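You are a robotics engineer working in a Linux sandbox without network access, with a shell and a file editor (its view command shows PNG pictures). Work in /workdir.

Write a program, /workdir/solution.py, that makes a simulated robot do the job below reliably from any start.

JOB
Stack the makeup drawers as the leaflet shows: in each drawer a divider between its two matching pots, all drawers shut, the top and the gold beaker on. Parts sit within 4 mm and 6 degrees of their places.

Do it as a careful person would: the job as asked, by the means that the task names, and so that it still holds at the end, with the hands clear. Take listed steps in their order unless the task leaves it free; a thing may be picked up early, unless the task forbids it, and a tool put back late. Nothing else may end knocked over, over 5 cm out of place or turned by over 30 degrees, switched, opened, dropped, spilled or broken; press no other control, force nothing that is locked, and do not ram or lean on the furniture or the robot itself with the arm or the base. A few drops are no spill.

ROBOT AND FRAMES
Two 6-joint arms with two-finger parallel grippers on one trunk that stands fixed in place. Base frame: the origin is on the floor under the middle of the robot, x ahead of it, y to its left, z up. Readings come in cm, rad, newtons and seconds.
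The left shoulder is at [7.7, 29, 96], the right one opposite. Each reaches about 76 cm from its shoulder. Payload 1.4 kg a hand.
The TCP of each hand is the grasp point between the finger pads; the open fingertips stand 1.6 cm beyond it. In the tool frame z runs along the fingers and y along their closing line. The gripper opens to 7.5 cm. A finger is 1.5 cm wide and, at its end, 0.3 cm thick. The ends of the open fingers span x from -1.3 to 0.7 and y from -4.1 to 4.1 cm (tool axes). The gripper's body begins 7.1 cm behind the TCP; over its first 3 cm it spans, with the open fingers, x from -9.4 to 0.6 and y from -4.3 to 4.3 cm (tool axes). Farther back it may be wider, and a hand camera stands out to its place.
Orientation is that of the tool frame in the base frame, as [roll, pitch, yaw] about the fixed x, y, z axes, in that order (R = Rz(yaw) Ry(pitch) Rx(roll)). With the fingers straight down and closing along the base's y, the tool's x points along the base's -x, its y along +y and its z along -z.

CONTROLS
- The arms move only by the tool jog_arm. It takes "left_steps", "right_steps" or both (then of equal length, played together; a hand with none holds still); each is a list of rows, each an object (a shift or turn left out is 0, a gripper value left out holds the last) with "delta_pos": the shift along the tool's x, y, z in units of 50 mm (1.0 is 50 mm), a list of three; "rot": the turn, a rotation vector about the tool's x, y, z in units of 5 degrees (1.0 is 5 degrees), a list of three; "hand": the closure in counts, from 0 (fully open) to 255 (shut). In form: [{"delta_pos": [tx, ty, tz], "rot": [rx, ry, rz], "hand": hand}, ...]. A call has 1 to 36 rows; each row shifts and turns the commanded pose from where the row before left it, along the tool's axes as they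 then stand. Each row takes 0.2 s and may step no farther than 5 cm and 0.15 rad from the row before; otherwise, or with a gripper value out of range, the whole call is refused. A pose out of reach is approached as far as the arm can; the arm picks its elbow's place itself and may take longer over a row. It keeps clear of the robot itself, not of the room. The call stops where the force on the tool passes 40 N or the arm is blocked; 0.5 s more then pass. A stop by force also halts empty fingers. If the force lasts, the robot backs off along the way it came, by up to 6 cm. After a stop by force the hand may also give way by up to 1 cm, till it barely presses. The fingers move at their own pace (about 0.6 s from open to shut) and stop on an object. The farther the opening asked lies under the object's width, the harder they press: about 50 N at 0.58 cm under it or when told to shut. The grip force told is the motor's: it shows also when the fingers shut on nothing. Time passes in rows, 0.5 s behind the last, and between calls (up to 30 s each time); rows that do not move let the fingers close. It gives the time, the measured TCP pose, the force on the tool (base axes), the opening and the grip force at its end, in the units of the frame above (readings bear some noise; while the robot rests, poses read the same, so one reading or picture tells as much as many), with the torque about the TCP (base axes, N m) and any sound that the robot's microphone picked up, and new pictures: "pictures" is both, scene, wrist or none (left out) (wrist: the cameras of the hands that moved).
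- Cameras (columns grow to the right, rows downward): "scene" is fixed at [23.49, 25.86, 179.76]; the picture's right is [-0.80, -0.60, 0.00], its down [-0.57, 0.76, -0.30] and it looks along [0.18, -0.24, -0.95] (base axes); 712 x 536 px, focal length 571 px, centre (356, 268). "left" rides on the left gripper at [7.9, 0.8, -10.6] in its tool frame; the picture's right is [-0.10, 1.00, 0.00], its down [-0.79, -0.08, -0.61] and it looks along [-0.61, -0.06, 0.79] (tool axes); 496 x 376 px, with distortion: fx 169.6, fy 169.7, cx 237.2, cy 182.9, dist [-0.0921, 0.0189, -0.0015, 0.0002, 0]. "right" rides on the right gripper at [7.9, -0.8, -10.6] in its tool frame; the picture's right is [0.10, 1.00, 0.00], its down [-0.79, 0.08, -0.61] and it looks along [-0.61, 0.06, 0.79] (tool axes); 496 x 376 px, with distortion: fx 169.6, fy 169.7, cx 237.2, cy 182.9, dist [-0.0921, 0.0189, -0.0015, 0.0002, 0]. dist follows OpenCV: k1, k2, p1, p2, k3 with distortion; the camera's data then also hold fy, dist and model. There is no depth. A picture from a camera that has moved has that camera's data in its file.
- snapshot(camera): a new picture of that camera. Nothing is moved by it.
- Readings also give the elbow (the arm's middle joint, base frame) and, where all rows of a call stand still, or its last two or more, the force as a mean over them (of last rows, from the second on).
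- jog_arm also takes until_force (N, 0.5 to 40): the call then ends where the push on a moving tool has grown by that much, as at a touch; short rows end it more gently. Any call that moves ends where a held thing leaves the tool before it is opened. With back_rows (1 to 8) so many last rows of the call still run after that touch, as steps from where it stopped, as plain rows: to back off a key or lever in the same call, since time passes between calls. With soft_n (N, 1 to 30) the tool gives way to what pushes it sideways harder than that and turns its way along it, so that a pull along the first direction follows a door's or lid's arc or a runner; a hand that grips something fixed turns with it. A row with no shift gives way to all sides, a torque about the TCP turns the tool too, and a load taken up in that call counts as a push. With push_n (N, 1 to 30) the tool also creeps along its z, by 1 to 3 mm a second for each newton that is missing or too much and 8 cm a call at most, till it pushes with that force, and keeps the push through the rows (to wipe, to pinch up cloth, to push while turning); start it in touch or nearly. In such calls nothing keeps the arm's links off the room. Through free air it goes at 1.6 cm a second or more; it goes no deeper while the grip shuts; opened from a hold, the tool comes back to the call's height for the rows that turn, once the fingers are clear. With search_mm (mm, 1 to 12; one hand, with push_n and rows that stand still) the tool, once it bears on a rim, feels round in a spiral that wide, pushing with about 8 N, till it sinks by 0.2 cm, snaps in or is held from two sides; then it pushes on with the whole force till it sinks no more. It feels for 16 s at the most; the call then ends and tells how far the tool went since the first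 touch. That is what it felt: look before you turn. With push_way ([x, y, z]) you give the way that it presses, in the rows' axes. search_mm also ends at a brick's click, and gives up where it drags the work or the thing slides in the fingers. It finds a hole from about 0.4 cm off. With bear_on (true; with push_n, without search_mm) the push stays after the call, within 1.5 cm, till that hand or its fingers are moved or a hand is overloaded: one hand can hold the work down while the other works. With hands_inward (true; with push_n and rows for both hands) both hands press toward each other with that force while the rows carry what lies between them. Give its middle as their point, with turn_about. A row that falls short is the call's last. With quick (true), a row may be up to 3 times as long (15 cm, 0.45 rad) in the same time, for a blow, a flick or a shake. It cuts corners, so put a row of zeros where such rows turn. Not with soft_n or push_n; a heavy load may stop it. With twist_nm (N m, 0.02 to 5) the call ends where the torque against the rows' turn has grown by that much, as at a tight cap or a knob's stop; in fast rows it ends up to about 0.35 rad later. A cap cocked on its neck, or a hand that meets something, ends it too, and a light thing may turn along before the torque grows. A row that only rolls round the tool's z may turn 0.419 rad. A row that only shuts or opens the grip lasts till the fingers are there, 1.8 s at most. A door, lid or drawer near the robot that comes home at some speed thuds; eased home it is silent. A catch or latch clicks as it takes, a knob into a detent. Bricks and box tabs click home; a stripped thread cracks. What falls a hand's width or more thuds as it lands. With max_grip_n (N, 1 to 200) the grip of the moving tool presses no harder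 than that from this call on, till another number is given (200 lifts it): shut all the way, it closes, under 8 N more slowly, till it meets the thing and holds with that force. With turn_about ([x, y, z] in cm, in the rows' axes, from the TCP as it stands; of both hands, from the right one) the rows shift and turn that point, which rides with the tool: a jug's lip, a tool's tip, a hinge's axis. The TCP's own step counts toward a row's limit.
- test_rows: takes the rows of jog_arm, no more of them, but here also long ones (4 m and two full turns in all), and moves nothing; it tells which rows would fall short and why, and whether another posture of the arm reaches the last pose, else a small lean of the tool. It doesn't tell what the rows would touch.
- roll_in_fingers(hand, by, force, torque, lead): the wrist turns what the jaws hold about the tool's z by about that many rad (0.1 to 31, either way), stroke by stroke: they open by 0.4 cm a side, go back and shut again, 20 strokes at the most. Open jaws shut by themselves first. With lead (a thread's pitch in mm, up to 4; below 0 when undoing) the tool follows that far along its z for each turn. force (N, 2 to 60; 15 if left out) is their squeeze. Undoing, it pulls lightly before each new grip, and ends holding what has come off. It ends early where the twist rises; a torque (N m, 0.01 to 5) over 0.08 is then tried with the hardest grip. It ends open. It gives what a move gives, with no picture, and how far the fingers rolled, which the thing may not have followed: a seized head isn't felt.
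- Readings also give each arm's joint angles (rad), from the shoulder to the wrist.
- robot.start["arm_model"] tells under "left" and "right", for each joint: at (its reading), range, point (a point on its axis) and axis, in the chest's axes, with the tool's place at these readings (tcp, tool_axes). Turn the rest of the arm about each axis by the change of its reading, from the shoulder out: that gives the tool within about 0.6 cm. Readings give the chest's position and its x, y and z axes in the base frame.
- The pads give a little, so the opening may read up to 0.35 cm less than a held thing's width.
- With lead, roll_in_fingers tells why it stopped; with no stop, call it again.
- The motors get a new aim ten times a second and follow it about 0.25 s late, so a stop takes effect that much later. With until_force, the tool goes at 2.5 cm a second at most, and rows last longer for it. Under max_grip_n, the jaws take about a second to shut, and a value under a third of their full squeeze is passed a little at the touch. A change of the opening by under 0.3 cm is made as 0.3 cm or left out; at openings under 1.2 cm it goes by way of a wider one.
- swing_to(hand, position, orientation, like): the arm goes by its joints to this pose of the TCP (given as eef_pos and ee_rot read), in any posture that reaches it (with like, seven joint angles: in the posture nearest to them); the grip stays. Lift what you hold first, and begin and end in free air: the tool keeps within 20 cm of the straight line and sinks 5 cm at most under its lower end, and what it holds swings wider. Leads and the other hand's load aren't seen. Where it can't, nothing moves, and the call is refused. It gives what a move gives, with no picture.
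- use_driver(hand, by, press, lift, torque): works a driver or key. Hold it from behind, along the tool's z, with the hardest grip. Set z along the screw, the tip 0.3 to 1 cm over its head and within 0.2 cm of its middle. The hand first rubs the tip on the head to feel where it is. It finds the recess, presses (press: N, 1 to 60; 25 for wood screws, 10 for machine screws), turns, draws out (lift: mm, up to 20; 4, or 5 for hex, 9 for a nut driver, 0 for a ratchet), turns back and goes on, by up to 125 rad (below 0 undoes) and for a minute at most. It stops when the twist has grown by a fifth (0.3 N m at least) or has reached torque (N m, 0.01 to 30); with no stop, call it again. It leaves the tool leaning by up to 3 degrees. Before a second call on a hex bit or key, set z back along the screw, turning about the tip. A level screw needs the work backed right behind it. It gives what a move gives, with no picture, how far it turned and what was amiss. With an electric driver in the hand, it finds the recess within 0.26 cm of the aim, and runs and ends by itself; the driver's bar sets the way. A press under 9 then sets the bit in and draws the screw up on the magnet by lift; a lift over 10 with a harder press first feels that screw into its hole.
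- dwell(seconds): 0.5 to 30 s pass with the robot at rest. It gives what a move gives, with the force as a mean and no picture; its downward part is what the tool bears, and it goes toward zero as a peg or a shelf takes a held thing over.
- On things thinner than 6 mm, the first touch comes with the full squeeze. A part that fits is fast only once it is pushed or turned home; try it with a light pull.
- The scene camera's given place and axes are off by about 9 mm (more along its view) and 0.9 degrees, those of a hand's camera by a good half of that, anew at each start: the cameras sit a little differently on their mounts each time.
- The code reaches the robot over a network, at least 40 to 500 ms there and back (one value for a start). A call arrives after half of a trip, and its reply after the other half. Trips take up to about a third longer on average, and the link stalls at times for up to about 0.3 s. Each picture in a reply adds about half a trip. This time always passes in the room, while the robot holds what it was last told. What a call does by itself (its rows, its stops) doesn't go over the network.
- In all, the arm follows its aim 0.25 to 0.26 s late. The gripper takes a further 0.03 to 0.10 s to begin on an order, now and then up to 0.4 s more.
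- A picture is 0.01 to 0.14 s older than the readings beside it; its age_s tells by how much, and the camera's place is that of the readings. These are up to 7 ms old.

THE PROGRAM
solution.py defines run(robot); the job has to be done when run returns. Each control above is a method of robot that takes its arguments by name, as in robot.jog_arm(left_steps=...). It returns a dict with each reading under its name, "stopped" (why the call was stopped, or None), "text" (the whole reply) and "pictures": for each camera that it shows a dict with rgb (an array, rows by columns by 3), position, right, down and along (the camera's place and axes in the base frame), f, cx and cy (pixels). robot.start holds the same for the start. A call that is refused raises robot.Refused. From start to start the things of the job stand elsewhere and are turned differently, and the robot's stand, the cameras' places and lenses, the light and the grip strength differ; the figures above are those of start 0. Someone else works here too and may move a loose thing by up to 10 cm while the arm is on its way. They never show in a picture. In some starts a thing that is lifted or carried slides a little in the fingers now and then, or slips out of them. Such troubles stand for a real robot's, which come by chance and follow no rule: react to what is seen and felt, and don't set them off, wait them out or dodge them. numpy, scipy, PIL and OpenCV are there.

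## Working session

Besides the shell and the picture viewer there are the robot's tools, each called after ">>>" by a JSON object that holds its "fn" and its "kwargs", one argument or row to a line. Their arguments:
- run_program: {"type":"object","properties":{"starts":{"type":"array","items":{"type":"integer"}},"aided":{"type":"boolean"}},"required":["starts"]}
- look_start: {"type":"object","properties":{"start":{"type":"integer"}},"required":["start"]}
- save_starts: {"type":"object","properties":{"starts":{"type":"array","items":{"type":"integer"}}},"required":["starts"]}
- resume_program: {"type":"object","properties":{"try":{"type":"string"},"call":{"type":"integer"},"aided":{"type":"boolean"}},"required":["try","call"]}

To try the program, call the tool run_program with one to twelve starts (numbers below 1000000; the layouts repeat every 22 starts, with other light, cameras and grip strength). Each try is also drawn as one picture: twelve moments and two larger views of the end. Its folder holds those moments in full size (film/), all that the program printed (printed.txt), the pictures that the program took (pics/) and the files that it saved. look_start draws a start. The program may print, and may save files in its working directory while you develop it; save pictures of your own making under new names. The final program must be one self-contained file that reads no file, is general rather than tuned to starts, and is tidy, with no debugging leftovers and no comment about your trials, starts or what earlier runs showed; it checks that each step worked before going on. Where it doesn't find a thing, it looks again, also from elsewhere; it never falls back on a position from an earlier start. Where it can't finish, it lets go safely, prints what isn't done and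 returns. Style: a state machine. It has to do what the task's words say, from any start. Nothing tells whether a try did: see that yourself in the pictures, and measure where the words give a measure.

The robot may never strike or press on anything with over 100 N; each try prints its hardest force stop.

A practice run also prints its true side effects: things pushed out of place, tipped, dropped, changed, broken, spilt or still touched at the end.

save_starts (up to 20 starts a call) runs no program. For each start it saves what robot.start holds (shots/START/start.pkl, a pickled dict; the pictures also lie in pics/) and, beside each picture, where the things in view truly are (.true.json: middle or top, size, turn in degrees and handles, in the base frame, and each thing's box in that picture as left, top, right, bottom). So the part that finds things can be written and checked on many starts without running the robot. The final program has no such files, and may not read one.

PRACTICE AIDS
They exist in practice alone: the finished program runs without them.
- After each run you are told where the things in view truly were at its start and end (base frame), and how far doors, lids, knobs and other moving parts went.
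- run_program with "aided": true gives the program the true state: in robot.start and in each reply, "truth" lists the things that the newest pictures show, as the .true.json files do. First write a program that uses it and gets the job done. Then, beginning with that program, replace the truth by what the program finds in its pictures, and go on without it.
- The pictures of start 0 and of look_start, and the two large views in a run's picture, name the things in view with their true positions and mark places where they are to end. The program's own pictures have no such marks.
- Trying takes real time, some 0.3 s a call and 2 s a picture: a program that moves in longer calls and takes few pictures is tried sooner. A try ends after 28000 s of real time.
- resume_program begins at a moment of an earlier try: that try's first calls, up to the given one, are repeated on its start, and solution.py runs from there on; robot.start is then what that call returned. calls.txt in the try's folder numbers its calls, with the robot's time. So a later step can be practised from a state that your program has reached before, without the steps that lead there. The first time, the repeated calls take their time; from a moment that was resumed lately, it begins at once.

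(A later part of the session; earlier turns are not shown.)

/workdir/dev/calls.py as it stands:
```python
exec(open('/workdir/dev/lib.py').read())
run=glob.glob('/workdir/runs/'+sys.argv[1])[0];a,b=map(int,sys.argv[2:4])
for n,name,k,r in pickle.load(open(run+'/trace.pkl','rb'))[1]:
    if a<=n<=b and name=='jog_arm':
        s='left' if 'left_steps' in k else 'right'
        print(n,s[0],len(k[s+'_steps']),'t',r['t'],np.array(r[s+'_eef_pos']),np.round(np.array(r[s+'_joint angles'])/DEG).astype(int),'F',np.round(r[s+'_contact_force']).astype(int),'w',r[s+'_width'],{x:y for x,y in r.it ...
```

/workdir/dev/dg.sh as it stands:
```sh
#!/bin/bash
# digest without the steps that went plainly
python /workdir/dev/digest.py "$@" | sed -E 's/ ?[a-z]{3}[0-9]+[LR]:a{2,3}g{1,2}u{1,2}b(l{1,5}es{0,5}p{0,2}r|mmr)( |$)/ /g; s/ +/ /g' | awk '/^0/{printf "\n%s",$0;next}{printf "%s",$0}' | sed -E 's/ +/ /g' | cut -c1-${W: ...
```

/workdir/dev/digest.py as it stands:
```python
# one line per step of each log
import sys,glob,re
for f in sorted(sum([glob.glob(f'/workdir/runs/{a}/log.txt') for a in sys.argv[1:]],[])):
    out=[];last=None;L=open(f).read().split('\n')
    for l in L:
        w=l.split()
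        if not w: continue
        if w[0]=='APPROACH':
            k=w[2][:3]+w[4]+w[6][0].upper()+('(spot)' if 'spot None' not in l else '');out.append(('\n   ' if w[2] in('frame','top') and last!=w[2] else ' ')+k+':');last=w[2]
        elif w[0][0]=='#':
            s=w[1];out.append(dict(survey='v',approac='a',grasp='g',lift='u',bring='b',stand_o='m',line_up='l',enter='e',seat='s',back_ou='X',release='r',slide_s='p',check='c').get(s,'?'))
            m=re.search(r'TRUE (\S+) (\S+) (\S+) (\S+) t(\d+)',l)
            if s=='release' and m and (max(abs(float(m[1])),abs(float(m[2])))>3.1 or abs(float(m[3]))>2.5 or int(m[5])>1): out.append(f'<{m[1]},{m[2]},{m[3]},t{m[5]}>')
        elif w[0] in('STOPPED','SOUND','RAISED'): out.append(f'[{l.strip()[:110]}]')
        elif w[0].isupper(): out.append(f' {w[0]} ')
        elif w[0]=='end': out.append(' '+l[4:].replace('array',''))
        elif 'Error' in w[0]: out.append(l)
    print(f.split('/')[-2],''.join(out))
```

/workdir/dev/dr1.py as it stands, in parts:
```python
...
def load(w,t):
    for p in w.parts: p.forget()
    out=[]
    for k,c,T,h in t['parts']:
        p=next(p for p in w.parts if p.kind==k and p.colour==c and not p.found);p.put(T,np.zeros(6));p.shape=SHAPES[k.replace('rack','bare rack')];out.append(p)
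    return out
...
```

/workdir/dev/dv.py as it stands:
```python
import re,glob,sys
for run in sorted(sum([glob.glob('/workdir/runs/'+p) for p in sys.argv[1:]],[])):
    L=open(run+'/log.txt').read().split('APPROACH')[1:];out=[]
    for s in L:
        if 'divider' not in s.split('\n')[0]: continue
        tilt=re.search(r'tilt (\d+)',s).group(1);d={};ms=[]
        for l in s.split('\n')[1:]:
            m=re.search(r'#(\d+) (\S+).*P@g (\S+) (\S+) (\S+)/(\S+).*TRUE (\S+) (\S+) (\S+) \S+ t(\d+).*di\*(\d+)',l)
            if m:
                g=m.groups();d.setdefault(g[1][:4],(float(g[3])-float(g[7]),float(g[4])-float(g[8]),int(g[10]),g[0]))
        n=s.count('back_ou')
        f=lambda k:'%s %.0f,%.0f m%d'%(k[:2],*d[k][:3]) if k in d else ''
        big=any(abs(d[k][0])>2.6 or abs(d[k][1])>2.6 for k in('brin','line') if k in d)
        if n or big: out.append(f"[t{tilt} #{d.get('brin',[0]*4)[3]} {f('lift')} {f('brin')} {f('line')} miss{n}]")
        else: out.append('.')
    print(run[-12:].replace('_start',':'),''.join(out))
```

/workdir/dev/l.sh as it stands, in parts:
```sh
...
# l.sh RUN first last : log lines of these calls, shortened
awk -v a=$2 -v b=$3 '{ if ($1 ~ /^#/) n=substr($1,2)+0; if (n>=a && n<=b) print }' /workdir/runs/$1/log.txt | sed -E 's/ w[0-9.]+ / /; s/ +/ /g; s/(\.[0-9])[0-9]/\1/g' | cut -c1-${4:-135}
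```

>>> {"fn": "run_program", "kwargs": {
  "starts": [138,141,143,144,145,146,147,148,149,150,151,152],
  "aided": true
}}

```text
start 138: the program ran to its end; ended at 477 s after 117 calls; force stops 0; side effects: none; picture: runs/020_start138/film.png
truly, at the start (base frame, cm): drawer tower base middle [61.0, -3.2, 78.1], turned 51.0 degrees; makeup drawer middle [50.5, 34.7, 76.6], turned -89.0 degrees; drawer divider middle [56.2, -17.7, 76.7], turned -89.0 degrees; face balm pot middle [39.7, -15.4, 76.1], turned 85.0 degrees; face balm pot middle [47.3, -23.9, 76.1], turned -89.0 degrees; stacking frame middle [64.2, 17.5, 77.5], turned -89.0 degrees; makeup drawer middle [51.7, 17.2, 76.6], turned -89.0 degrees; drawer divider middle [56.3, -21.7, 76.7], turned -89.0 degrees; eye shadow pot middle [40.5, -31.1, 76.1], turned -89.0 degrees; eye shadow pot middle [47.1, -16.9, 76.1], turned -89.0 degrees; stacking frame middle [33.4, 16.1, 77.4], turned 177.0 degrees; makeup drawer middle [38.7, 34.4, 76.6], turned -89.0 degrees; drawer divider middle [56.4, -25.7, 76.7], turned -89.0 degrees; lip balm pot middle [40.3, -24.1, 76.1], turned -89.0 degrees; lip balm pot middle [47.5, -30.9, 76.1], turned -89.0 degrees; tower top middle [63.8, 35.0, 76.7], turned -89.0 degrees
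truly, at the end (base frame, cm): drawer tower base middle [42.2, -1.8, 78.1], turned -91.0 degrees; makeup drawer middle [41.0, -1.7, 78.3], turned -91.0 degrees; drawer divider middle [56.2, -17.7, 76.7], turned -89.0 degrees; face balm pot middle [41.8, -4.7, 78.2], turned 140.0 degrees; face balm pot middle [41.8, 1.1, 78.2], turned -13.0 degrees; stacking frame middle [64.2, 17.5, 77.5], turned -89.0 degrees; makeup drawer middle [51.7, 17.2, 76.6], turned -89.0 degrees; drawer divider middle [56.3, -21.7, 76.7], turned -89.0 degrees; eye shadow pot middle [40.5, -31.1, 76.1], turned -89.0 degrees; eye shadow pot middle [47.1, -16.9, 76.1], turned -89.0 degrees; stacking frame middle [33.4, 16.1, 77.4], turned 177.0 degrees; makeup drawer middle [38.7, 34.4, 76.6], turned -89.0 degrees; drawer divider middle [41.8, -1.7, 78.4], turned -91.0 degrees; lip balm pot middle [40.3, -24.1, 76.1], turned -89.0 degrees; lip balm pot middle [47.5, -30.9, 76.1], turned -89.0 degrees; tower top middle [63.8, 35.0, 76.7], turned -89.0 degrees
Not done: wood frame at 6 cm, blue drawer at 6 cm, white divider at 7 cm, blue pot at 7 cm, blue pot at 7 cm, wood frame at 10 cm, pink drawer at 11 cm, white divider at 11 cm, pink pot at 11 cm, pink pot at 11 cm, wood top at 15 cm, gold beaker at 16 cm

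start 141: the program ran to its end; ended at 876 s after 274 calls; force stops 0; side effects: none; picture: runs/020_start141/film.png
truly, at the start (base frame, cm): drawer tower base middle [59.1, -3.7, 78.1], turned -125.0 degrees; makeup drawer middle [51.7, 35.8, 76.6], turned -90.0 degrees; drawer divider middle [55.7, -16.7, 76.7], turned -90.0 degrees; face balm pot middle [39.7, -15.6, 76.1], turned -90.0 degrees; face balm pot middle [46.7, -22.7, 76.1], turned -90.0 degrees; stacking frame middle [64.9, 18.2, 77.5], turned -90.0 degrees; makeup drawer middle [52.4, 18.3, 76.6], turned -90.0 degrees; drawer divider middle [55.7, -20.7, 76.7], turned -90.0 degrees; eye shadow pot middle [39.6, -29.6, 76.1], turned -90.0 degrees; eye shadow pot middle [48.5, -16.9, 76.1], turned 1.0 degrees; stacking frame middle [33.8, 14.0, 77.3], turned -91.0 degrees; makeup drawer middle [39.9, 35.9, 76.6], turned -90.0 degrees; drawer divider middle [55.7, -24.7, 76.7], turned -90.0 degrees; lip balm pot middle [41.3, -21.4, 76.1], turned -169.0 degrees; lip balm pot middle [46.6, -29.7, 76.1], turned -90.0 degrees; tower top middle [65.0, 35.7, 76.7], turned -90.0 degrees
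truly, at the end (base frame, cm): drawer tower base middle [45.9, -1.5, 78.1], turned -105.0 degrees; makeup drawer middle [44.6, -1.2, 78.3], turned -105.0 degrees; drawer divider middle [45.6, -1.3, 87.6], turned -105.0 degrees; stacking frame middle [45.8, -1.5, 87.9], turned -105.0 degrees; makeup drawer middle [44.7, -1.3, 82.9], turned -104.0 degrees; drawer divider middle [45.4, -1.4, 78.4], turned -105.0 degrees; stacking frame middle [45.8, -1.5, 83.3], turned -104.0 degrees; makeup drawer middle [44.8, -1.1, 87.5], turned -105.0 degrees; drawer divider middle [45.6, -1.5, 83.0], turned -105.0 degrees; lip balm pot middle [46.3, 1.5, 87.4], turned -107.0 degrees; lip balm pot middle [44.8, -4.1, 87.4], turned -1.0 degrees; tower top middle [45.9, -1.5, 91.7], turned -105.0 degrees; brush beaker middle [46.8, 1.6, 93.9], turned -85.0 degrees; divider holder middle [55.7, -20.7, 75.4], turned -90.0 degrees

start 143: the program ran to its end; ended at 988 s after 280 calls; force stops 0; side effects: none; picture: runs/020_start143/film.png
truly, at the start (base frame, cm): drawer tower base middle [33.4, 8.1, 78.0], turned 132.0 degrees; makeup drawer middle [51.2, 46.1, 76.6], turned -91.0 degrees; drawer divider middle [54.7, -6.4, 76.7], turned -91.0 degrees; face balm pot middle [38.7, -5.2, 76.1], turned -91.0 degrees; face balm pot middle [46.0, -13.0, 76.1], turned 138.0 degrees; stacking frame middle [64.2, 28.4, 77.5], turned -91.0 degrees; makeup drawer middle [51.4, 24.6, 76.6], turned 174.0 degrees; drawer divider middle [54.6, -10.4, 76.7], turned -91.0 degrees; eye shadow pot middle [38.5, -19.2, 76.1], turned -91.0 degrees; eye shadow pot middle [45.7, -5.3, 76.1], turned -91.0 degrees; stacking frame middle [39.2, 28.8, 77.5], turned -91.0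 degrees; makeup drawer middle [39.4, 46.3, 76.6], turned -91.0 degrees; drawer divider middle [54.6, -14.4, 76.7], turned -91.0 degrees; lip balm pot middle [38.6, -12.2, 76.1], turned -91.0 degrees; lip balm pot middle [45.5, -19.3, 76.1], turned -91.0 degrees; tower top middle [64.5, 45.9, 76.7], turned -91.0 degrees
truly, at the end (base frame, cm): drawer tower base middle [43.3, 7.6, 78.1], turned -179.0 degrees; makeup drawer middle [43.3, 8.6, 78.3], turned -179.0 degrees; stacking frame middle [43.3, 7.5, 87.9], turned -179.0 degrees; makeup drawer middle [43.2, 8.6, 82.9], turned -179.0 degrees; stacking frame middle [43.3, 7.6, 83.3], turned -179.0 degrees; makeup drawer middle [43.2, 8.6, 87.5], turned -179.0 degrees; lip balm pot middle [46.0, 7.8, 87.4], turned -33.0 degrees; lip balm pot middle [40.4, 7.8, 87.4], turned -106.0 degrees; tower top middle [43.3, 7.5, 91.7], turned -179.0 degrees; brush beaker middle [46.5, 7.5, 93.9], turned 70.0 degrees

start 144: the program ran to its end; ended at 840 s after 249 calls; force stops 0; side effects: none; picture: runs/020_start144/film.png
truly, at the start (base frame, cm): drawer tower base middle [65.5, -7.5, 78.1], turned -96.0 degrees; makeup drawer middle [53.0, 29.5, 76.6], turned -88.0 degrees; drawer divider middle [59.0, -22.8, 76.7], turned -88.0 degrees; face balm pot middle [41.2, -23.3, 76.1], turned 47.0 degrees; face balm pot middle [50.3, -29.1, 76.1], turned -88.0 degrees; stacking frame middle [68.3, 10.6, 77.5], turned 90.0 degrees; makeup drawer middle [54.4, 12.1, 76.6], turned -88.0 degrees; drawer divider middle [59.2, -26.8, 76.7], turned -88.0 degrees; eye shadow pot middle [43.5, -36.3, 76.1], turned -88.0 degrees; eye shadow pot middle [48.1, -22.3, 76.1], turned 52.0 degrees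; stacking frame middle [39.8, 14.0, 77.5], turned 30.0 degrees; makeup drawer middle [41.2, 29.1, 76.6], turned -88.0 degrees; drawer divider middle [59.3, -30.8, 76.7], turned -88.0 degrees; lip balm pot middle [43.3, -29.3, 76.1], turned -88.0 degrees; lip balm pot middle [50.5, -36.1, 76.1], turned -88.0 degrees; tower top middle [66.3, 30.0, 76.7], turned -88.0 degrees
truly, at the end (base frame, cm): drawer tower base middle [44.1, -7.4, 78.1], turned -88.0 degrees; makeup drawer middle [43.1, -7.4, 78.3], turned -88.0 degrees; drawer divider middle [43.9, -7.4, 87.6], turned -89.0 degrees; stacking frame middle [44.1, -7.4, 87.9], turned -89.0 degrees; makeup drawer middle [43.0, -7.5, 82.9], turned -89.0 degrees; drawer divider middle [43.8, -7.4, 83.0], turned -88.0 degrees; eye shadow pot middle [43.9, -10.4, 82.8], turned 59.0 degrees; eye shadow pot middle [43.7, -4.4, 82.8], turned 131.0 degrees; stacking frame middle [44.1, -7.4, 83.3], turned -89.0 degrees; makeup drawer middle [43.0, -7.5, 87.5], turned -88.0 degrees; lip balm pot middle [43.7, -4.6, 87.4], turned -1.0 degrees; lip balm pot middle [43.9, -10.2, 87.4], turned -33.0 degrees; tower top middle [44.1, -7.4, 91.7], turned -88.0 degrees; brush beaker middle [44.0, -4.1, 93.9], turned 118.0 degrees; divider holder middle [59.2, -26.8, 75.4], turned -88.0 degrees

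start 145: the program ran to its end; ended at 928 s after 295 calls; force stops 0; side effects: none; picture: runs/020_start145/film.png
truly, at the start (base frame, cm): drawer tower base middle [62.6, -1.0, 78.1], turned 162.0 degrees; makeup drawer middle [50.7, 35.5, 76.6], turned -90.0 degrees; drawer divider middle [55.0, -17.0, 76.7], turned -90.0 degrees; face balm pot middle [37.8, -17.2, 76.1], turned 104.0 degrees; face balm pot middle [46.0, -23.0, 76.1], turned -90.0 degrees; stacking frame middle [64.0, 18.0, 77.5], turned -90.0 degrees; makeup drawer middle [51.5, 18.0, 76.6], turned -90.0 degrees; drawer divider middle [55.0, -21.0, 76.7], turned -90.0 degrees; eye shadow pot middle [39.0, -30.0, 76.1], turned -90.0 degrees; eye shadow pot middle [46.0, -16.0, 76.1], turned -90.0 degrees; stacking frame middle [33.1, 11.0, 77.4], turned 5.0 degrees; makeup drawer middle [38.9, 35.5, 76.6], turned -90.0 degrees; drawer divider middle [55.0, -25.0, 76.7], turned -90.0 degrees; lip balm pot middle [39.0, -23.0, 76.1], turned -90.0 degrees; lip balm pot middle [46.0, -30.0, 76.1], turned -90.0 degrees; tower top middle [64.0, 35.5, 76.7], turned -90.0 degrees
truly, at the end (base frame, cm): drawer tower base middle [46.1, -2.7, 78.1], turned -75.0 degrees; makeup drawer middle [44.9, -3.1, 78.3], turned -75.0 degrees; drawer divider middle [45.6, -2.7, 83.0], turned -74.0 degrees; face balm pot middle [46.6, -5.5, 78.2], turned 164.0 degrees; face balm pot middle [45.0, 0.0, 78.2], turned 9.0 degrees; stacking frame middle [46.1, -2.6, 87.9], turned -75.0 degrees; makeup drawer middle [44.9, -2.9, 82.9], turned -75.0 degrees; drawer divider middle [45.7, -2.8, 87.6], turned -75.0 degrees; eye shadow pot middle [45.0, 0.1, 82.8], turned 17.0 degrees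; eye shadow pot middle [46.5, -5.5, 82.8], turned 69.0 degrees; stacking frame middle [46.1, -2.7, 83.3], turned -75.0 degrees; makeup drawer middle [44.9, -3.0, 87.5], turned -75.0 degrees; drawer divider middle [45.6, -2.9, 78.4], turned -74.0 degrees; lip balm pot middle [45.1, 0.2, 87.4], turned -4.0 degrees; lip balm pot middle [46.7, -5.4, 87.4], turned 13.0 degrees; tower top middle [46.2, -2.7, 91.7], turned -75.0 degrees

start 146: the program ran to its end; ended at 931 s after 292 calls; force stops 0; side effects: none; picture: runs/020_start146/film.png
truly, at the start (base frame, cm): drawer tower base middle [58.8, -1.7, 78.1], turned -102.0 degrees; makeup drawer middle [50.9, 33.1, 76.6], turned -89.0 degrees; drawer divider middle [55.9, -19.3, 76.7], turned -89.0 degrees; face balm pot middle [39.9, -18.5, 76.1], turned -89.0 degrees; face balm pot middle [46.9, -25.4, 76.1], turned -89.0 degrees; stacking frame middle [64.4, 15.8, 77.5], turned -89.0 degrees; makeup drawer middle [51.9, 15.7, 76.6], turned -89.0 degrees; drawer divider middle [55.9, -23.3, 76.7], turned -89.0 degrees; eye shadow pot middle [40.0, -32.5, 76.1], turned -89.0 degrees; eye shadow pot middle [46.9, -18.4, 76.1], turned -89.0 degrees; stacking frame middle [34.8, 12.6, 77.5], turned -88.0 degrees; makeup drawer middle [39.1, 33.0, 76.6], turned -89.0 degrees; drawer divider middle [56.0, -27.3, 76.7], turned -89.0 degrees; lip balm pot middle [38.3, -26.5, 76.1], turned 150.0 degrees; lip balm pot middle [46.9, -33.5, 76.1], turned 24.0 degrees; tower top middle [64.2, 33.3, 76.7], turned -89.0 degrees
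truly, at the end (base frame, cm): drawer tower base middle [47.3, -2.9, 78.1], turned -104.0 degrees; makeup drawer middle [46.1, -2.7, 78.3], turned -104.0 degrees; drawer divider middle [47.2, -2.7, 87.6], turned -104.0 degrees; stacking frame middle [47.4, -2.8, 87.9], turned -104.0 degrees; makeup drawer middle [46.0, -2.6, 82.9], turned -104.0 degrees; drawer divider middle [46.9, -2.8, 78.4], turned -104.0 degrees; stacking frame middle [47.3, -2.9, 83.3], turned -104.0 degrees; makeup drawer middle [46.4, -2.5, 87.5], turned -104.0 degrees; drawer divider middle [46.8, -2.8, 83.0], turned -104.0 degrees; lip balm pot middle [47.9, 0.4, 87.4], turned -142.0 degrees; lip balm pot middle [46.4, -5.4, 87.4], turned 59.0 degrees; tower top middle [47.4, -2.9, 91.7], turned -104.0 degrees; brush beaker middle [48.2, 0.4, 93.9], turned -62.0 degrees; divider holder middle [55.9, -23.3, 75.4], turned -89.0 degrees

start 147: the program ran to its end; ended at 953 s after 266 calls; force stops 0; side effects: none; picture: runs/020_start147/film.png
truly, at the start (base frame, cm): drawer tower base middle [66.8, -3.8, 78.1], turned 2.0 degrees; makeup drawer middle [55.1, 29.9, 76.6], turned -90.0 degrees; drawer divider middle [59.1, -22.6, 76.7], turned -90.0 degrees; face balm pot middle [43.1, -21.5, 76.1], turned -90.0 degrees; face balm pot middle [50.1, -28.5, 76.1], turned -90.0 degrees; stacking frame middle [68.3, 12.4, 77.5], turned -90.0 degrees; makeup drawer middle [54.1, 14.0, 76.6], turned -92.0 degrees; drawer divider middle [59.1, -26.6, 76.7], turned -90.0 degrees; eye shadow pot middle [43.0, -35.5, 76.1], turned -90.0 degrees; eye shadow pot middle [50.1, -21.5, 76.1], turned -90.0 degrees; stacking frame middle [39.8, 9.8, 77.5], turned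 71.0 degrees; makeup drawer middle [43.3, 30.0, 76.6], turned -90.0 degrees; drawer divider middle [59.1, -30.6, 76.7], turned -90.0 degrees; lip balm pot middle [41.5, -29.4, 76.1], turned 138.0 degrees; lip balm pot middle [50.0, -35.5, 76.1], turned -90.0 degrees; tower top middle [68.4, 29.9, 76.7], turned -90.0 degrees
truly, at the end (base frame, cm): drawer tower base middle [45.7, -9.0, 78.1], turned -89.0 degrees; makeup drawer middle [44.6, -8.9, 78.3], turned -89.0 degrees; drawer divider middle [45.6, -8.9, 87.6], turned -88.0 degrees; stacking frame middle [45.8, -9.0, 87.9], turned -89.0 degrees; makeup drawer middle [44.6, -8.9, 82.9], turned -89.0 degrees; drawer divider middle [45.5, -8.9, 78.4], turned -89.0 degrees; eye shadow pot middle [45.4, -5.9, 82.8], turned 13.0 degrees; eye shadow pot middle [45.4, -11.8, 82.8], turned -105.0 degrees; stacking frame middle [45.8, -8.9, 83.3], turned -89.0 degrees; makeup drawer middle [44.7, -8.9, 87.5], turned -89.0 degrees; drawer divider middle [45.4, -8.8, 83.0], turned -89.0 degrees; lip balm pot middle [45.6, -11.7, 87.4], turned -136.0 degrees; lip balm pot middle [45.4, -6.0, 87.4], turned 15.0 degrees; tower top middle [45.8, -9.0, 91.7], turned -88.0 degrees; brush beaker middle [45.7, -5.6, 93.9], turned 172.0 degrees

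start 148: the program ran to its end; ended at 854 s after 258 calls; force stops 0; side effects: none; picture: runs/020_start148/film.png
truly, at the start (base frame, cm): drawer tower base middle [56.1, -3.3, 78.1], turned 59.0 degrees; makeup drawer middle [47.4, 35.9, 76.6], turned -91.0 degrees; drawer divider middle [51.2, -16.7, 76.7], turned -91.0 degrees; face balm pot middle [35.3, -15.5, 76.1], turned -91.0 degrees; face balm pot middle [42.2, -22.6, 76.1], turned -91.0 degrees; stacking frame middle [60.1, 15.4, 77.5], turned -92.0 degrees; makeup drawer middle [48.1, 18.4, 76.6], turned -91.0 degrees; drawer divider middle [51.2, -20.7, 76.7], turned -91.0 degrees; eye shadow pot middle [35.1, -29.5, 76.1], turned -91.0 degrees; eye shadow pot middle [42.3, -15.6, 76.1], turned -91.0 degrees; stacking frame middle [33.8, 16.2, 77.5], turned -40.0 degrees; makeup drawer middle [35.6, 36.0, 76.6], turned -91.0 degrees; drawer divider middle [51.2, -24.7, 76.7], turned -91.0 degrees; lip balm pot middle [35.2, -22.5, 76.1], turned -91.0 degrees; lip balm pot middle [42.1, -29.6, 76.1], turned -91.0 degrees; tower top middle [61.9, 34.9, 76.7], turned 111.0 degrees
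truly, at the end (base frame, cm): drawer tower base middle [40.6, -2.4, 78.1], turned -16.0 degrees; makeup drawer middle [40.3, -3.5, 78.3], turned -15.0 degrees; drawer divider middle [40.5, -2.8, 78.4], turned -15.0 degrees; face balm pot middle [37.7, -2.0, 78.2], turned -123.0 degrees; stacking frame middle [40.5, -2.3, 87.9], turned -16.0 degrees; makeup drawer middle [40.2, -3.6, 82.9], turned -15.0 degrees; drawer divider middle [40.4, -2.8, 83.0], turned -15.0 degrees; eye shadow pot middle [37.9, -1.9, 82.8], turned -116.0 degrees; eye shadow pot middle [43.6, -3.6, 82.8], turned -116.0 degrees; stacking frame middle [40.6, -2.4, 83.3], turned -16.0 degrees; makeup drawer middle [40.3, -3.4, 87.5], turned -15.0 degrees; drawer divider middle [40.5, -2.7, 87.6], turned -15.0 degrees; lip balm pot middle [37.8, -1.9, 87.4], turned -114.0 degrees; lip balm pot middle [43.3, -3.4, 87.4], turned -89.0 degrees; tower top middle [40.5, -2.3, 91.7], turned -16.0 degrees; brush beaker middle [37.4, -1.4, 93.9], turned 89.0 degrees

start 149: the program ran to its end; ended at 916 s after 287 calls; force stops 0; side effects: none; picture: runs/020_start149/film.png
truly, at the start (base frame, cm): drawer tower base middle [58.7, 0.4, 78.1], turned -153.0 degrees; makeup drawer middle [50.0, 34.3, 76.6], turned -89.0 degrees; drawer divider middle [55.4, -18.1, 76.7], turned -89.0 degrees; face balm pot middle [39.4, -17.4, 76.1], turned -89.0 degrees; face balm pot middle [46.5, -24.3, 76.1], turned -89.0 degrees; stacking frame middle [63.6, 17.1, 77.5], turned -89.0 degrees; makeup drawer middle [51.1, 16.8, 76.6], turned -89.0 degrees; drawer divider middle [55.5, -22.1, 76.7], turned -89.0 degrees; eye shadow pot middle [39.7, -31.4, 76.1], turned -89.0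 degrees; eye shadow pot middle [46.4, -17.3, 76.1], turned -89.0 degrees; stacking frame middle [37.4, 10.1, 77.5], turned -75.0 degrees; makeup drawer middle [38.2, 34.0, 76.6], turned -89.0 degrees; drawer divider middle [55.5, -26.1, 76.7], turned -89.0 degrees; lip balm pot middle [39.5, -24.4, 76.1], turned -89.0 degrees; lip balm pot middle [46.6, -31.3, 76.1], turned -89.0 degrees; tower top middle [63.3, 34.6, 76.7], turned -89.0 degrees
truly, at the end (base frame, cm): drawer tower base middle [44.6, -4.0, 78.1], turned -164.0 degrees; makeup drawer middle [44.3, -2.9, 78.3], turned -163.0 degrees; stacking frame middle [44.6, -4.0, 83.3], turned -164.0 degrees; makeup drawer middle [44.3, -2.9, 82.9], turned -164.0 degrees; stacking frame middle [44.6, -4.1, 87.9], turned -164.0 degrees; makeup drawer middle [44.3, -3.0, 87.5], turned -164.0 degrees; tower top middle [44.6, -4.1, 91.7], turned -164.0 degrees; brush beaker middle [47.9, -3.2, 93.9], turned -73.0 degrees; divider holder middle [55.5, -22.4, 75.4], turned -88.0 degrees

start 150: the program ran to its end; ended at 574 s after 154 calls; force stops 0; side effects: none; picture: runs/020_start150/film.png
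truly, at the start (base frame, cm): drawer tower base middle [55.5, -6.1, 78.1], turned -46.0 degrees; makeup drawer middle [46.4, 30.1, 76.6], turned -91.0 degrees; drawer divider middle [50.0, -22.5, 76.7], turned -91.0 degrees; face balm pot middle [34.0, -21.3, 76.1], turned -91.0 degrees; face balm pot middle [42.5, -29.7, 76.1], turned -159.0 degrees; stacking frame middle [59.4, 12.4, 77.5], turned -91.0 degrees; makeup drawer middle [46.9, 12.6, 76.6], turned -91.0 degrees; drawer divider middle [50.0, -26.5, 76.7], turned -91.0 degrees; eye shadow pot middle [33.9, -35.3, 76.1], turned -91.0 degrees; eye shadow pot middle [41.0, -21.4, 76.1], turned -91.0 degrees; stacking frame middle [29.7, 13.8, 77.5], turned 127.0 degrees; makeup drawer middle [34.6, 30.2, 76.6], turned -91.0 degrees; drawer divider middle [49.9, -30.5, 76.7], turned -91.0 degrees; lip balm pot middle [33.9, -28.3, 76.1], turned -91.0 degrees; lip balm pot middle [40.9, -35.4, 76.1], turned -91.0 degrees; tower top middle [59.7, 29.9, 76.7], turned -91.0 degrees
truly, at the end (base frame, cm): drawer tower base middle [39.5, -6.2, 78.1], turned -91.0 degrees; makeup drawer middle [38.2, -6.2, 78.3], turned -91.0 degrees; drawer divider middle [50.0, -22.8, 76.7], turned -90.0 degrees; face balm pot middle [39.3, -8.9, 78.2], turned -28.0 degrees; stacking frame middle [59.4, 12.4, 77.5], turned -91.0 degrees; makeup drawer middle [38.2, -6.3, 82.9], turned -91.0 degrees; drawer divider middle [39.0, -6.3, 78.4], turned -91.0 degrees; eye shadow pot middle [33.9, -35.3, 76.1], turned -91.0 degrees; eye shadow pot middle [41.0, -21.4, 76.1], turned -91.0 degrees; stacking frame middle [39.5, -6.2, 83.3], turned -91.0 degrees; makeup drawer middle [34.6, 30.2, 76.6], turned -91.0 degrees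; drawer divider middle [38.9, -7.7, 83.3], turned 174.0 degrees; lip balm pot middle [33.9, -28.3, 76.1], turned -91.0 degrees; lip balm pot middle [40.9, -35.4, 76.1], turned -91.0 degrees; tower top middle [59.7, 29.9, 76.7], turned -91.0 degrees; brush beaker middle [38.4, -43.9, 78.3], turned -129.0 degrees
Not done: white divider at 7 cm, blue pot at 7 cm, blue pot at 7 cm, wood frame at 10 cm, pink drawer at 11 cm, white divider at 11 cm, pink pot at 11 cm, pink pot at 11 cm, wood top at 15 cm, gold beaker at 16 cm

start 151: the program ran to its end; ended at 785 s after 244 calls; force stops 0; side effects: none; picture: runs/020_start151/film.png
truly, at the start (base frame, cm): drawer tower base middle [52.1, 1.2, 78.1], turned -6.0 degrees; makeup drawer middle [52.0, 33.9, 76.6], turned -91.0 degrees; drawer divider middle [55.7, -18.6, 76.7], turned -91.0 degrees; face balm pot middle [39.7, -17.4, 76.1], turned -91.0 degrees; face balm pot middle [48.2, -24.1, 76.1], turned -149.0 degrees; stacking frame middle [65.1, 16.3, 77.5], turned -91.0 degrees; makeup drawer middle [52.6, 16.4, 76.6], turned -91.0 degrees; drawer divider middle [55.6, -22.6, 76.7], turned -91.0 degrees; eye shadow pot middle [39.5, -31.4, 76.1], turned -91.0 degrees; eye shadow pot middle [46.7, -17.5, 76.1], turned -91.0 degrees; stacking frame middle [38.7, 18.1, 77.5], turned 9.0 degrees; makeup drawer middle [40.2, 34.1, 76.6], turned -91.0 degrees; drawer divider middle [55.6, -26.6, 76.7], turned -91.0 degrees; lip balm pot middle [39.6, -24.4, 76.1], turned -91.0 degrees; lip balm pot middle [47.4, -30.9, 76.1], turned 167.0 degrees; tower top middle [65.3, 33.8, 76.7], turned -91.0 degrees
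truly, at the end (base frame, cm): drawer tower base middle [42.8, -3.1, 78.1], turned -92.0 degrees; makeup drawer middle [41.5, -3.0, 78.3], turned -92.0 degrees; drawer divider middle [42.4, -3.0, 78.4], turned -92.0 degrees; stacking frame middle [42.9, -3.0, 87.9], turned -92.0 degrees; makeup drawer middle [41.7, -3.0, 82.9], turned -92.0 degrees; drawer divider middle [42.5, -2.9, 87.6], turned -92.0 degrees; eye shadow pot middle [42.4, -6.0, 82.8], turned -6.0 degrees; eye shadow pot middle [42.5, -0.2, 82.8], turned -16.0 degrees; stacking frame middle [42.8, -3.1, 83.3], turned -92.0 degrees; makeup drawer middle [41.7, -2.9, 87.5], turned -92.0 degrees; drawer divider middle [42.4, -3.1, 83.0], turned -92.0 degrees; lip balm pot middle [42.4, -5.8, 87.4], turned -5.0 degrees; lip balm pot middle [42.6, -0.1, 87.4], turned -104.0 degrees; tower top middle [42.9, -3.1, 91.7], turned -92.0 degrees; brush beaker middle [43.1, 0.3, 93.9], turned -59.0 degrees; divider holder middle [55.6, -22.7, 75.4], turned -91.0 degrees

start 152: the program ran to its end; ended at 818 s after 243 calls; force stops 0; side effects: none; picture: runs/020_start152/film.png
truly, at the start (base frame, cm): drawer tower base middle [60.1, -1.8, 78.1], turned 51.0 degrees; makeup drawer middle [50.4, 35.5, 76.6], turned -90.0 degrees; drawer divider middle [54.8, -17.0, 76.7], turned -90.0 degrees; face balm pot middle [38.8, -16.0, 76.1], turned -90.0 degrees; face balm pot middle [47.6, -24.0, 76.1], turned -104.0 degrees; stacking frame middle [63.7, 18.0, 77.5], turned -90.0 degrees; makeup drawer middle [51.2, 18.0, 76.6], turned -90.0 degrees; drawer divider middle [54.8, -21.0, 76.7], turned -90.0 degrees; eye shadow pot middle [38.8, -30.0, 76.1], turned -90.0 degrees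; eye shadow pot middle [45.8, -16.0, 76.1], turned -90.0 degrees; stacking frame middle [38.1, 15.0, 77.5], turned 91.0 degrees; makeup drawer middle [38.6, 35.5, 76.6], turned -90.0 degrees; drawer divider middle [54.8, -25.0, 76.7], turned -90.0 degrees; lip balm pot middle [38.8, -23.0, 76.1], turned -90.0 degrees; lip balm pot middle [45.8, -30.0, 76.1], turned -90.0 degrees; tower top middle [63.7, 35.5, 76.7], turned -90.0 degrees
truly, at the end (base frame, cm): drawer tower base middle [43.8, -2.9, 78.1], turned 180.0 degrees; makeup drawer middle [43.8, -1.9, 78.3], turned -180.0 degrees; stacking frame middle [43.7, -3.0, 87.9], turned -180.0 degrees; makeup drawer middle [43.7, -1.9, 82.9], turned -180.0 degrees; stacking frame middle [43.8, -3.0, 83.3], turned -180.0 degrees; makeup drawer middle [43.7, -1.9, 87.5], turned -180.0 degrees; lip balm pot middle [46.6, -2.7, 87.4], turned -107.0 degrees; lip balm pot middle [40.8, -2.7, 87.4], turned -71.0 degrees; tower top middle [43.7, -3.1, 91.7], turned 180.0 degrees; brush beaker middle [47.1, -3.0, 93.9], turned -66.0 degrees; divider holder middle [54.8, -21.0, 75.4], turned -90.0 degrees
```

```bash
cd /workdir; W=600 dev/dg.sh '020*'
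```

```text
020_start138 vvvvvvvv bas0R(spot):aaguubmmr fra6R:a FIND_AGAIN ?? fra6R:aa FIND_AGAIN ?? fra6R:a FIND_AGAIN ?? fra6R:a FIND_AGAIN ?? GIVE_UP FINISH cpu 62 site (([42., -2.]), -90)
020_start141 vvvvvvvvv dra2L:aagub FIND_TOWER ???llespr fra6R:aagubllllller dra6L:aaagub FIND_TOWER ???lespr fra10L:aagubllllller dra11L:aagub FIND_TOWER ????? SET_ASIDE bmmr dra11L:aagub FIND_TOWER ???lllespr FINISH cpu 93 site (([45., -2.]), -105)
020_start143 vvvvvvvv fra10L:a div11L:aaaagubleXllleXleXleXleX SET_ASIDE bmmr div11L:aagubleXlleXllesr FINISH cpu 100 site (([43.5, 8. ]), 180)
020_start144 vvvvvvvv fra6R:aagubllllller fra10L(spot):aaaguubmmr top15L:aagggublller FINISH cpu 91 site (([43.5, -8. ]), -90)
020_start145 vvvvvvvvv pot2R:aagubllessssssr dra6L:a div7R:aaaaagublleXleXlesr pot7R:aagggublllesssr div11R:aaaagublesr pot11R:aagublessssssr<-1.0,3.2,0.7,t0> bea16R:aaagublllllllleXllesssr FINISH cpu 107 site (([45., -2.]), -75)
020_start146 vvvvvvvv dra2L:aagggubllespr fra6L:aagubllllller div7R:aaagublleXllesr pot7R:aagublessr<0.2,3.4,0.7,t0> dra11L:aagggubllllespr pot11R:aagublessssssssssssssssssXllllleXllesssssssssssssr<-3.2,0.5,0.7,t0> FINISH cpu 114 site (([46.5, -4. ]), -105)
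020_start147 vvvvvvvvv bas0R(spot):aaaguubmmr pot2R:aagubllessssssssr div7R:aagublleXleXlesr FINISH cpu 99 site (([ 46.5, -10. ]), -90)
020_start148 vvvvvvvv dra2L:aagubl SET_ASIDE bmmr dra6L:aagub FIND_TOWER ???llespr dra11L:a FINISH cpu 105 site (([40.5, -2. ]), -15)
020_start149 vvvvvvvv div2R:aaaggublleXleXllesr dra6R:aagppr fra10L:aagublllleXlllleXllleXlller bea16R:aagubllleXllller FINISH cpu 105 site (([43.5, -6. ]), -165)
020_start150 vvvvvvvv div2R:aagubleXleXlesr div7R:aagubleXlesssXllesssXlesssXlesssX SET_ASIDE LET_GO [STOPPED stopped in row 2 (right hand): the force on the tool changed by as much as was asked; the commanded po][RAISED stopped in row 2 (right hand): the force]? FINISH cpu 65 site (([39., -6.]), -90)
020_start151 vvvvvvvv bea16R:aagublllllesssXlller FINISH cpu 94 site (([42., -2.]), -90)
020_start152 vvvvvvvv bas0R:a FIND_AGAIN ? FINISH cpu 85 site (([42., -2.]), 180)
```

```bash
cd /workdir; python dev/dv.py '020*' | grep '\['; for r in 150; do awk '/APPROACH/{p=/divider/} p' runs/020_start$r/log.txt | grep -v "approac\|grasp" | sed -E 's/ w[0-9.]+ / /; s/ +/ /g; s/hand [^T]*//' | cut -c1-120 | head -48; done
```

```text
020:143 ..[t46 #183 li 1,-0 m33 br 2,-1 m53 li 0,-0 m46 miss5][t19 #211 li 1,-0 m55 br 1,-1 m55 li -0,-1 m58 miss2]
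020:144 ..[t19 #189 li 2,-1 m39 br 3,-2 m49 li 1,-2 m52 miss0]
020:145 .[t19 #125 li 0,-2 m65 br 2,-1 m59 li 1,-1 m64 miss2].
020:146 .[t19 #120 li 1,-0 m46 br 1,0 m44 li 1,-0 m49 miss1].
020:147 .[t19 #134 li 0,-0 m41 br 1,-1 m43 li -0,-1 m45 miss2].
020:149 [t10 #49 li 2,0 m46 br 1,-1 m53 li 0,-1 m56 miss2]..
020:150 [t10 #48 li 1,0 m58 br 1,-0 m56 li 0,-1 m56 miss2][t10 #122 li 11,-0 m40 br 9,-1 m46 li 8,-2 m46 miss5]
APPROACH white divider at 2 cm right at [ 49.99 -26.32 75.23] yaw -90 grip [ 0. -0.58 3.11] tilt 10 cost 0.0 spot None
 #47 lift r Fz-1 off-0.4 P@g 199.8 111.1 19.0/0.1 0.1 -0.0 TRUE 199.0 110.5 18.7 0 t0 | di*58 di17 di15
 #48 bring r Fz2 off0.3 P@g -1.7 -3.0 61.5/0.4 -0.0 1.2 TRUE -1.1 -4.0 61.7 1 t0 | dr62 di*56
 #49 line_up r Fz1 off0.2 P@g 0.5 -1.0 40.1/-4.2 0.1 -0.1 TRUE 0.9 -1.0 40.7 0 t5 | dr63 di*56
 #50 enter r Fz6 off1.5 P@g 0.7 -1.3 31.6/0.0 0.7 0.4 TRUE 0.9 -2.0 31.7 0 t2 | dr62 di*54
 #51 back_ou r Fz-0 off-0.3 P@g 1.3 -2.3 42.8/0.2 0.8 0.5 TRUE 1.9 -3.0 43.7 0 t2 | dr60 di*56
 #52 line_up r Fz0 off0.1 P@g 0.9 -4.9 39.9/-4.1 0.2 -0.0 TRUE 0.9 -5.0 40.7 0 t6 | dr61 di*54
 #53 enter r Fz7 off1.5 P@g 0.2 -1.4 31.3/-0.3 0.5 0.2 TRUE -0.1 -3.0 31.7 0 t2 | dr62 di*55
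 #54 back_ou r Fz-1 off-0.3 P@g -0.3 -1.7 44.1/-0.5 0.6 0.4 TRUE -0.1 -3.0 44.7 0 t2 | dr62 di*52
 #55 line_up r Fz-1 off0.1 P@g 1.2 -0.3 40.5/-4.0 -0.1 0.1 TRUE 0.9 0.0 40.7 0 t6 | dr61 di*54
 #56 enter r Fz0 off0.4 P@g 0.2 0.1 20.6/-0.2 -0.1 0.0 TRUE -1.1 -0.0 20.7 0 t2 | dr62 di*50
 #57 seat r Fz2 off0.8 P@g 0.9 -0.9 1.4/0.0 0.0 -0.0 TRUE -0.1 -0.0 1.7 0 t2 | dr58 di29
 #59 release r Fz-2 off-0.2 P@g 0.9 -1.0 1.7/0.5 0.1 -0.3 TRUE -0.1 -0.0 0.7 0 t0 | dr59 di*57
APPROACH white divider at 7 cm right at [ 49.93 -29.64 75.21] yaw -86 grip [ 0. -0.58 3.11] tilt 10 cost 0.0 spot None
 #121 lift r Fz-1 off-0.5 P@g 243.0 118.8 -28.8/-0.1 0.6 0.3 TRUE 242.0 108.2 -28.3 0 t1 | di*40
 #122 bring r Fz-0 off0.2 P@g -2.1 -2.8 60.3/-0.2 -0.2 0.1 TRUE -1.9 -12.0 61.7 0 t0 | dr43 di*46
 #123 line_up r Fz-0 off0.1 P@g -0.2 -2.3 42.1/-4.1 -0.1 -0.1 TRUE 0.0 -10.0 43.7 0 t4 | dr41 di*46
 #124 enter r Fz7 off1.4 P@g -0.5 2.3 32.6/0.5 0.7 -0.0 TRUE -0.0 -6.0 33.7 0 t1 | dr42 di*46
 #125 back_ou r Fz-1 off-0.4 P@g -1.4 1.0 32.8/-0.0 0.8 0.1 TRUE -1.1 -5.0 44.7 0 t1 | dr44 di*56
 #126 line_up r Fz-1 off0.1 P@g -0.4 -3.5 42.3/-3.8 0.2 -0.0 TRUE -0.0 -7.0 53.7 0 t3 | dr45 di*57
 #127 enter r Fz3 off0.5 P@g 0.8 0.1 22.3/-0.2 -0.2 -0.1 TRUE 0.9 -5.0 33.7 0 t1 | dr47 di*54
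 #128 seat r Fz8 off2.1 P@g -0.3 3.7 16.5/1.1 0.6 0.4 TRUE -0.1 -4.0 29.7 1 t7 | dr47 di*51
 #129 seat r Fz9 off2.3 P@g -2.3 2.7 12.5/1.0 0.9 0.6 TRUE -2.1 -5.0 26.7 1 t13 | dr46 di*48
 #130 seat r Fz8 off2.5 P@g -2.1 2.5 7.5/0.9 1.1 0.2 TRUE -1.0 -6.0 22.7 1 t20 | dr47 di*47
 #131 back_ou r Fz-0 off-0.4 P@g -2.2 3.5 50.9/0.8 1.3 0.4 TRUE -2.1 -5.0 58.7 1 t20 | dr49 di*50
 #132 line_up r Fz0 off0.2 P@g -1.4 0.7 43.1/-3.6 0.1 0.2 TRUE -1.0 -6.0 51.7 1 t25 | dr47 di*49
 #133 line_up r Fz0 off0.3 P@g 0.8 0.7 41.1/-3.9 0.1 -0.2 TRUE 1.0 -6.0 48.7 0 t25 | dr44 di*51
 #134 enter r Fz1 off0.1 P@g -0.0 -0.6 17.7/-0.3 -0.1 0.0 TRUE 0.0 -8.0 24.7 0 t21 | dr44 di*48
 #135 seat r Fz8 off1.9 P@g -1.0 1.5 14.1/0.6 0.7 0.4 TRUE -0.0 -7.0 21.7 1 t23 | dr45 di*50
 #136 seat r Fz8 off2.2 P@g -1.6 2.8 11.4/0.4 1.0 0.2 TRUE -0.1 -5.0 19.7 1 t26 | dr44 di*46
 #137 seat r Fz12 off2.9 P@g -1.6 2.4 11.5/0.8 0.9 0.0 TRUE -0.1 -5.0 19.7 1 t26 | dr42 di*46
 #138 back_ou r Fz-0 off-0.5 P@g -1.8 2.8 47.9/0.7 0.9 0.1 TRUE -1.1 -5.0 49.7 1 t26 | dr42 di*50
 #139 line_up r Fz-0 off0.1 P@g -0.8 -2.7 41.5/-4.1 -0.0 0.1 TRUE 0.0 -9.0 43.7 1 t31 | dr43 di*46
 #140 enter r Fz0 off-0.1 P@g 0.2 1.1 21.4/0.2 -0.0 -0.2 TRUE 1.0 -6.0 22.7 0 t27 | dr41 di*49
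 #141 seat r Fz7 off2.0 P@g -1.1 3.6 15.3/1.0 0.9 -0.1 TRUE -0.1 -4.0 17.7 1 t29 | dr40 di*48
 #142 seat r Fz11 off2.5 P@g -0.7 4.5 14.3/0.8 0.8 -0.1 TRUE -0.1 -3.0 16.7 0 t30 | dr44 di*46
 #143 seat r Fz14 off3.2 P@g -0.5 3.8 14.2/1.0 0.5 -0.1 TRUE -1.1 -2.0 15.7 0 t30 | dr42 di*45
 #144 back_ou r Fz-1 off-0.5 P@g -1.1 4.1 46.8/0.6 0.2 -0.1 TRUE -1.1 -2.0 43.7 0 t30 | dr43 di*46
 #145 line_up r Fz0 off0.1 P@g -1.0 -3.6 41.5/-3.9 -0.0 -0.1 TRUE -1.0 -9.0 38.7 0 t35 | dr42 di*47
 #146 enter r Fz0 off-0.2 P@g -0.1 0.9 20.7/0.2 0.0 -0.0 TRUE 0.9 -5.0 17.7 1 t31 | dr42 di*59
 #147 seat r Fz12 off2.4 P@g -0.8 2.9 19.6/0.7 0.8 0.0 TRUE -0.1 -3.0 16.7 1 t30 | dr39 di*45
 #148 seat r Fz12 off3.0 P@g -1.0 3.4 19.9/1.0 0.8 -0.1 TRUE -0.1 -3.0 15.7 0 t30 | dr41 di*46
 #149 seat r Fz16 off3.7 P@g -0.2 2.6 20.1/1.1 0.6 0.2 TRUE -0.1 -2.0 15.7 1 t30 | dr39 di*57
 #150 back_ou r Fz-1 off-0.4 P@g 0.2 1.4 44.0/0.7 0.3 0.1 TRUE -0.1 -3.0 38.7 1 t31 | dr40 di*48
SET_ASIDE 
LET_GO 
 STOPPED stopped in row 2 (right hand): the force on the tool changed by as much as was asked; the commanded pose now li
 RAISED stopped in row 2 (right hand): the force
```

```bash
cd /workdir; awk '/APPROACH/{p=/divider/} p' runs/020_start150/log.txt | grep "approac\|grasp" | sed -E 's/ w[0-9.]+ / /; s/ +/ /g' | cut -c1-120; python dev/show.py 020_start150 43 45 47 117 118 119 130,30,370,260 z2
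```

```text
 #43 approac r Fz-0 off0.2 T@g 0.8 -2.9 52.9/-0.2 -0.1 0.3 | di*57 dr50
 #44 approac r Fz1 off0.4 T@g -0.2 -0.6 34.5/-0.2 0.1 0.2 | di*56
 #45 grasp r Fz0 off0.3 T@g -0.7 0.6 -0.8/0.0 -0.0 -0.3 | di*48
 #117 approac r Fz-2 off0.2 T@g -3.8 -1.7 55.9/0.0 -0.0 4.1 | di*25
 #118 approac r Fz1 off0.2 T@g 0.9 2.7 33.7/0.4 -0.2 -0.2 | di*46
 #119 grasp r Fz1 off0.4 T@g 0.5 -1.5 -0.4/-0.1 0.0 -0.2 | di*31
```

View /workdir/tmp/s.png

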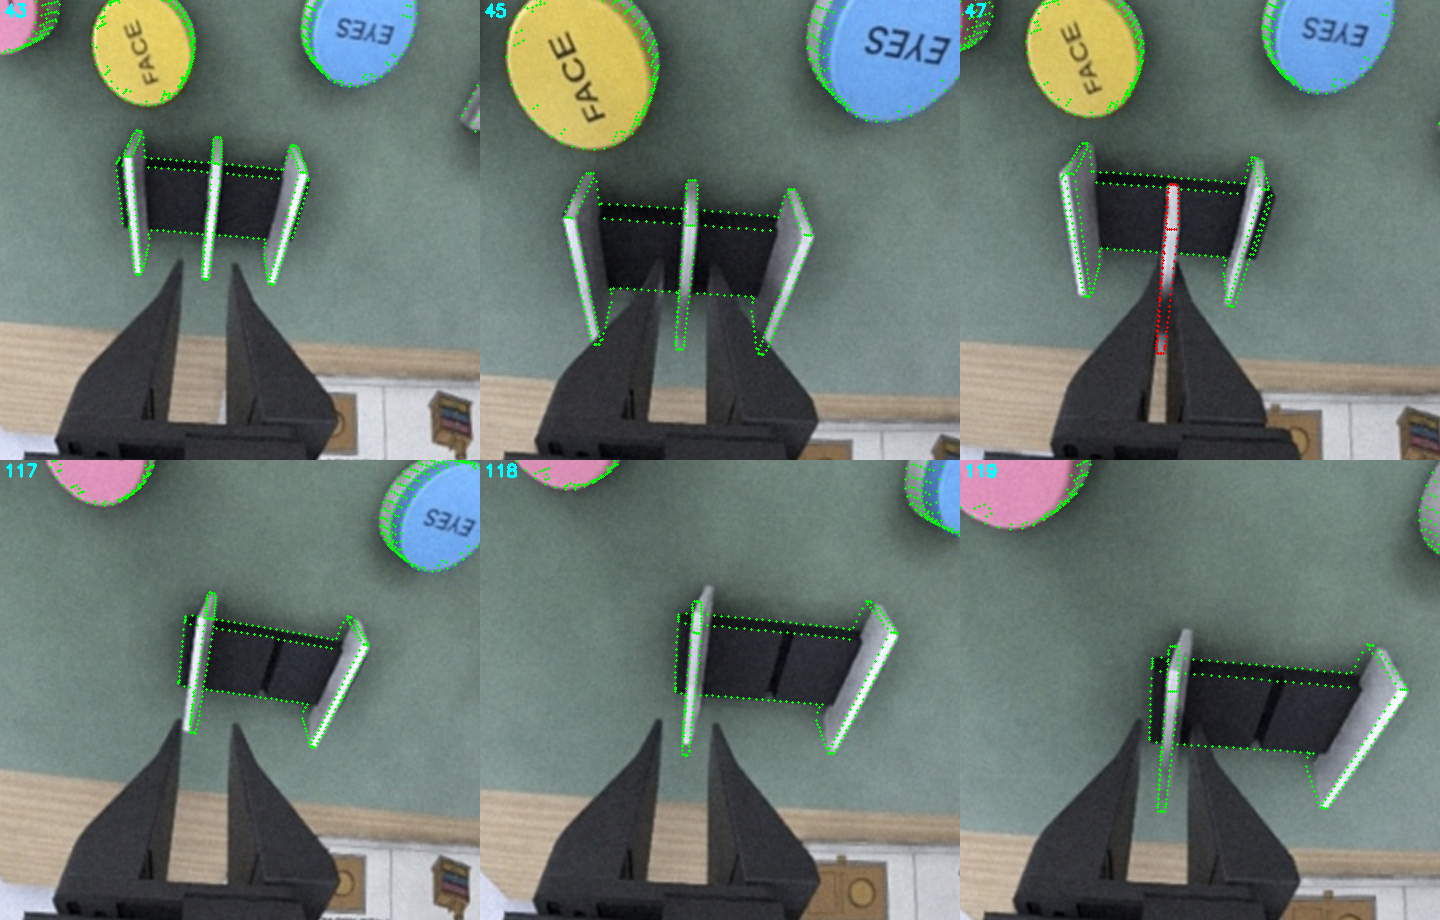

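```bash
cd /workdir; python - <<'E'
exec(open('/workdir/dev/p1.py').read().split("if __name__")[0])
for run in sorted(glob.glob('/workdir/runs/020*')+glob.glob('/workdir/runs/019*')):
    TR=pickle.load(open(run+'/trace.pkl','rb'))[0];last=None;o=[]
    for t in TR:
        if not t['truth'] or t['tag'] not in('approach','lift'): continue
        if not any(q['name']=='divider holder' for q in t['truth']) and t['n']>60: pass
        d=sorted((round(q['centre'][1],1),q['tilt']) for q in t['truth'] if q['name']=='drawer divider' and q['centre'][2]<77.2)
        k=tuple(x[1] for x in d)
        if any(x>1 for x in k) and k!=last: o.append((t['n'],t['tag'][:2],k))
        last=k
    if o: print(run[-12:],o[:4])
E
python dev/calls.py 020_start150 45 47 | cut -c1-200
```

```text
020_start150 [(47, 'li', (10, 10))]
45 r 7 t 194.4 [ 49.75 -26.31  77.99] [ 5 49  0 80 42 92  4] F [0 0 0] w 2.03 {'text': "t: 194.4\nleft_eef_pos: [20.95, 37.58, 96.11]\nleft_ee_rot: [-3.14, 0.26, -2.695]\nleft_contact_force: [1.3, -0.
46 r 1 t 196.3 [ 49.68 -26.21  77.94] [ 6 49  0 81 42 92  4] F [10  1  0] w 0.3 {'text': "t: 196.3\nleft_eef_pos: [20.95, 37.58, 96.1]\nleft_ee_rot: [-3.14, 0.26, -2.695]\nleft_contact_force: [1.5, 0.
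47 r 9 t 198.8 [ 49.61 -26.31  81.43] [ 5 46  0 77 48 92  4] F [ 0  0 -1] w 0.32 {'text': "t: 198.8\nleft_eef_pos: [20.95, 37.57, 96.1]\nleft_ee_rot: [-3.14, 0.26, -2.695]\nleft_contact_force: [0.8, 0
```

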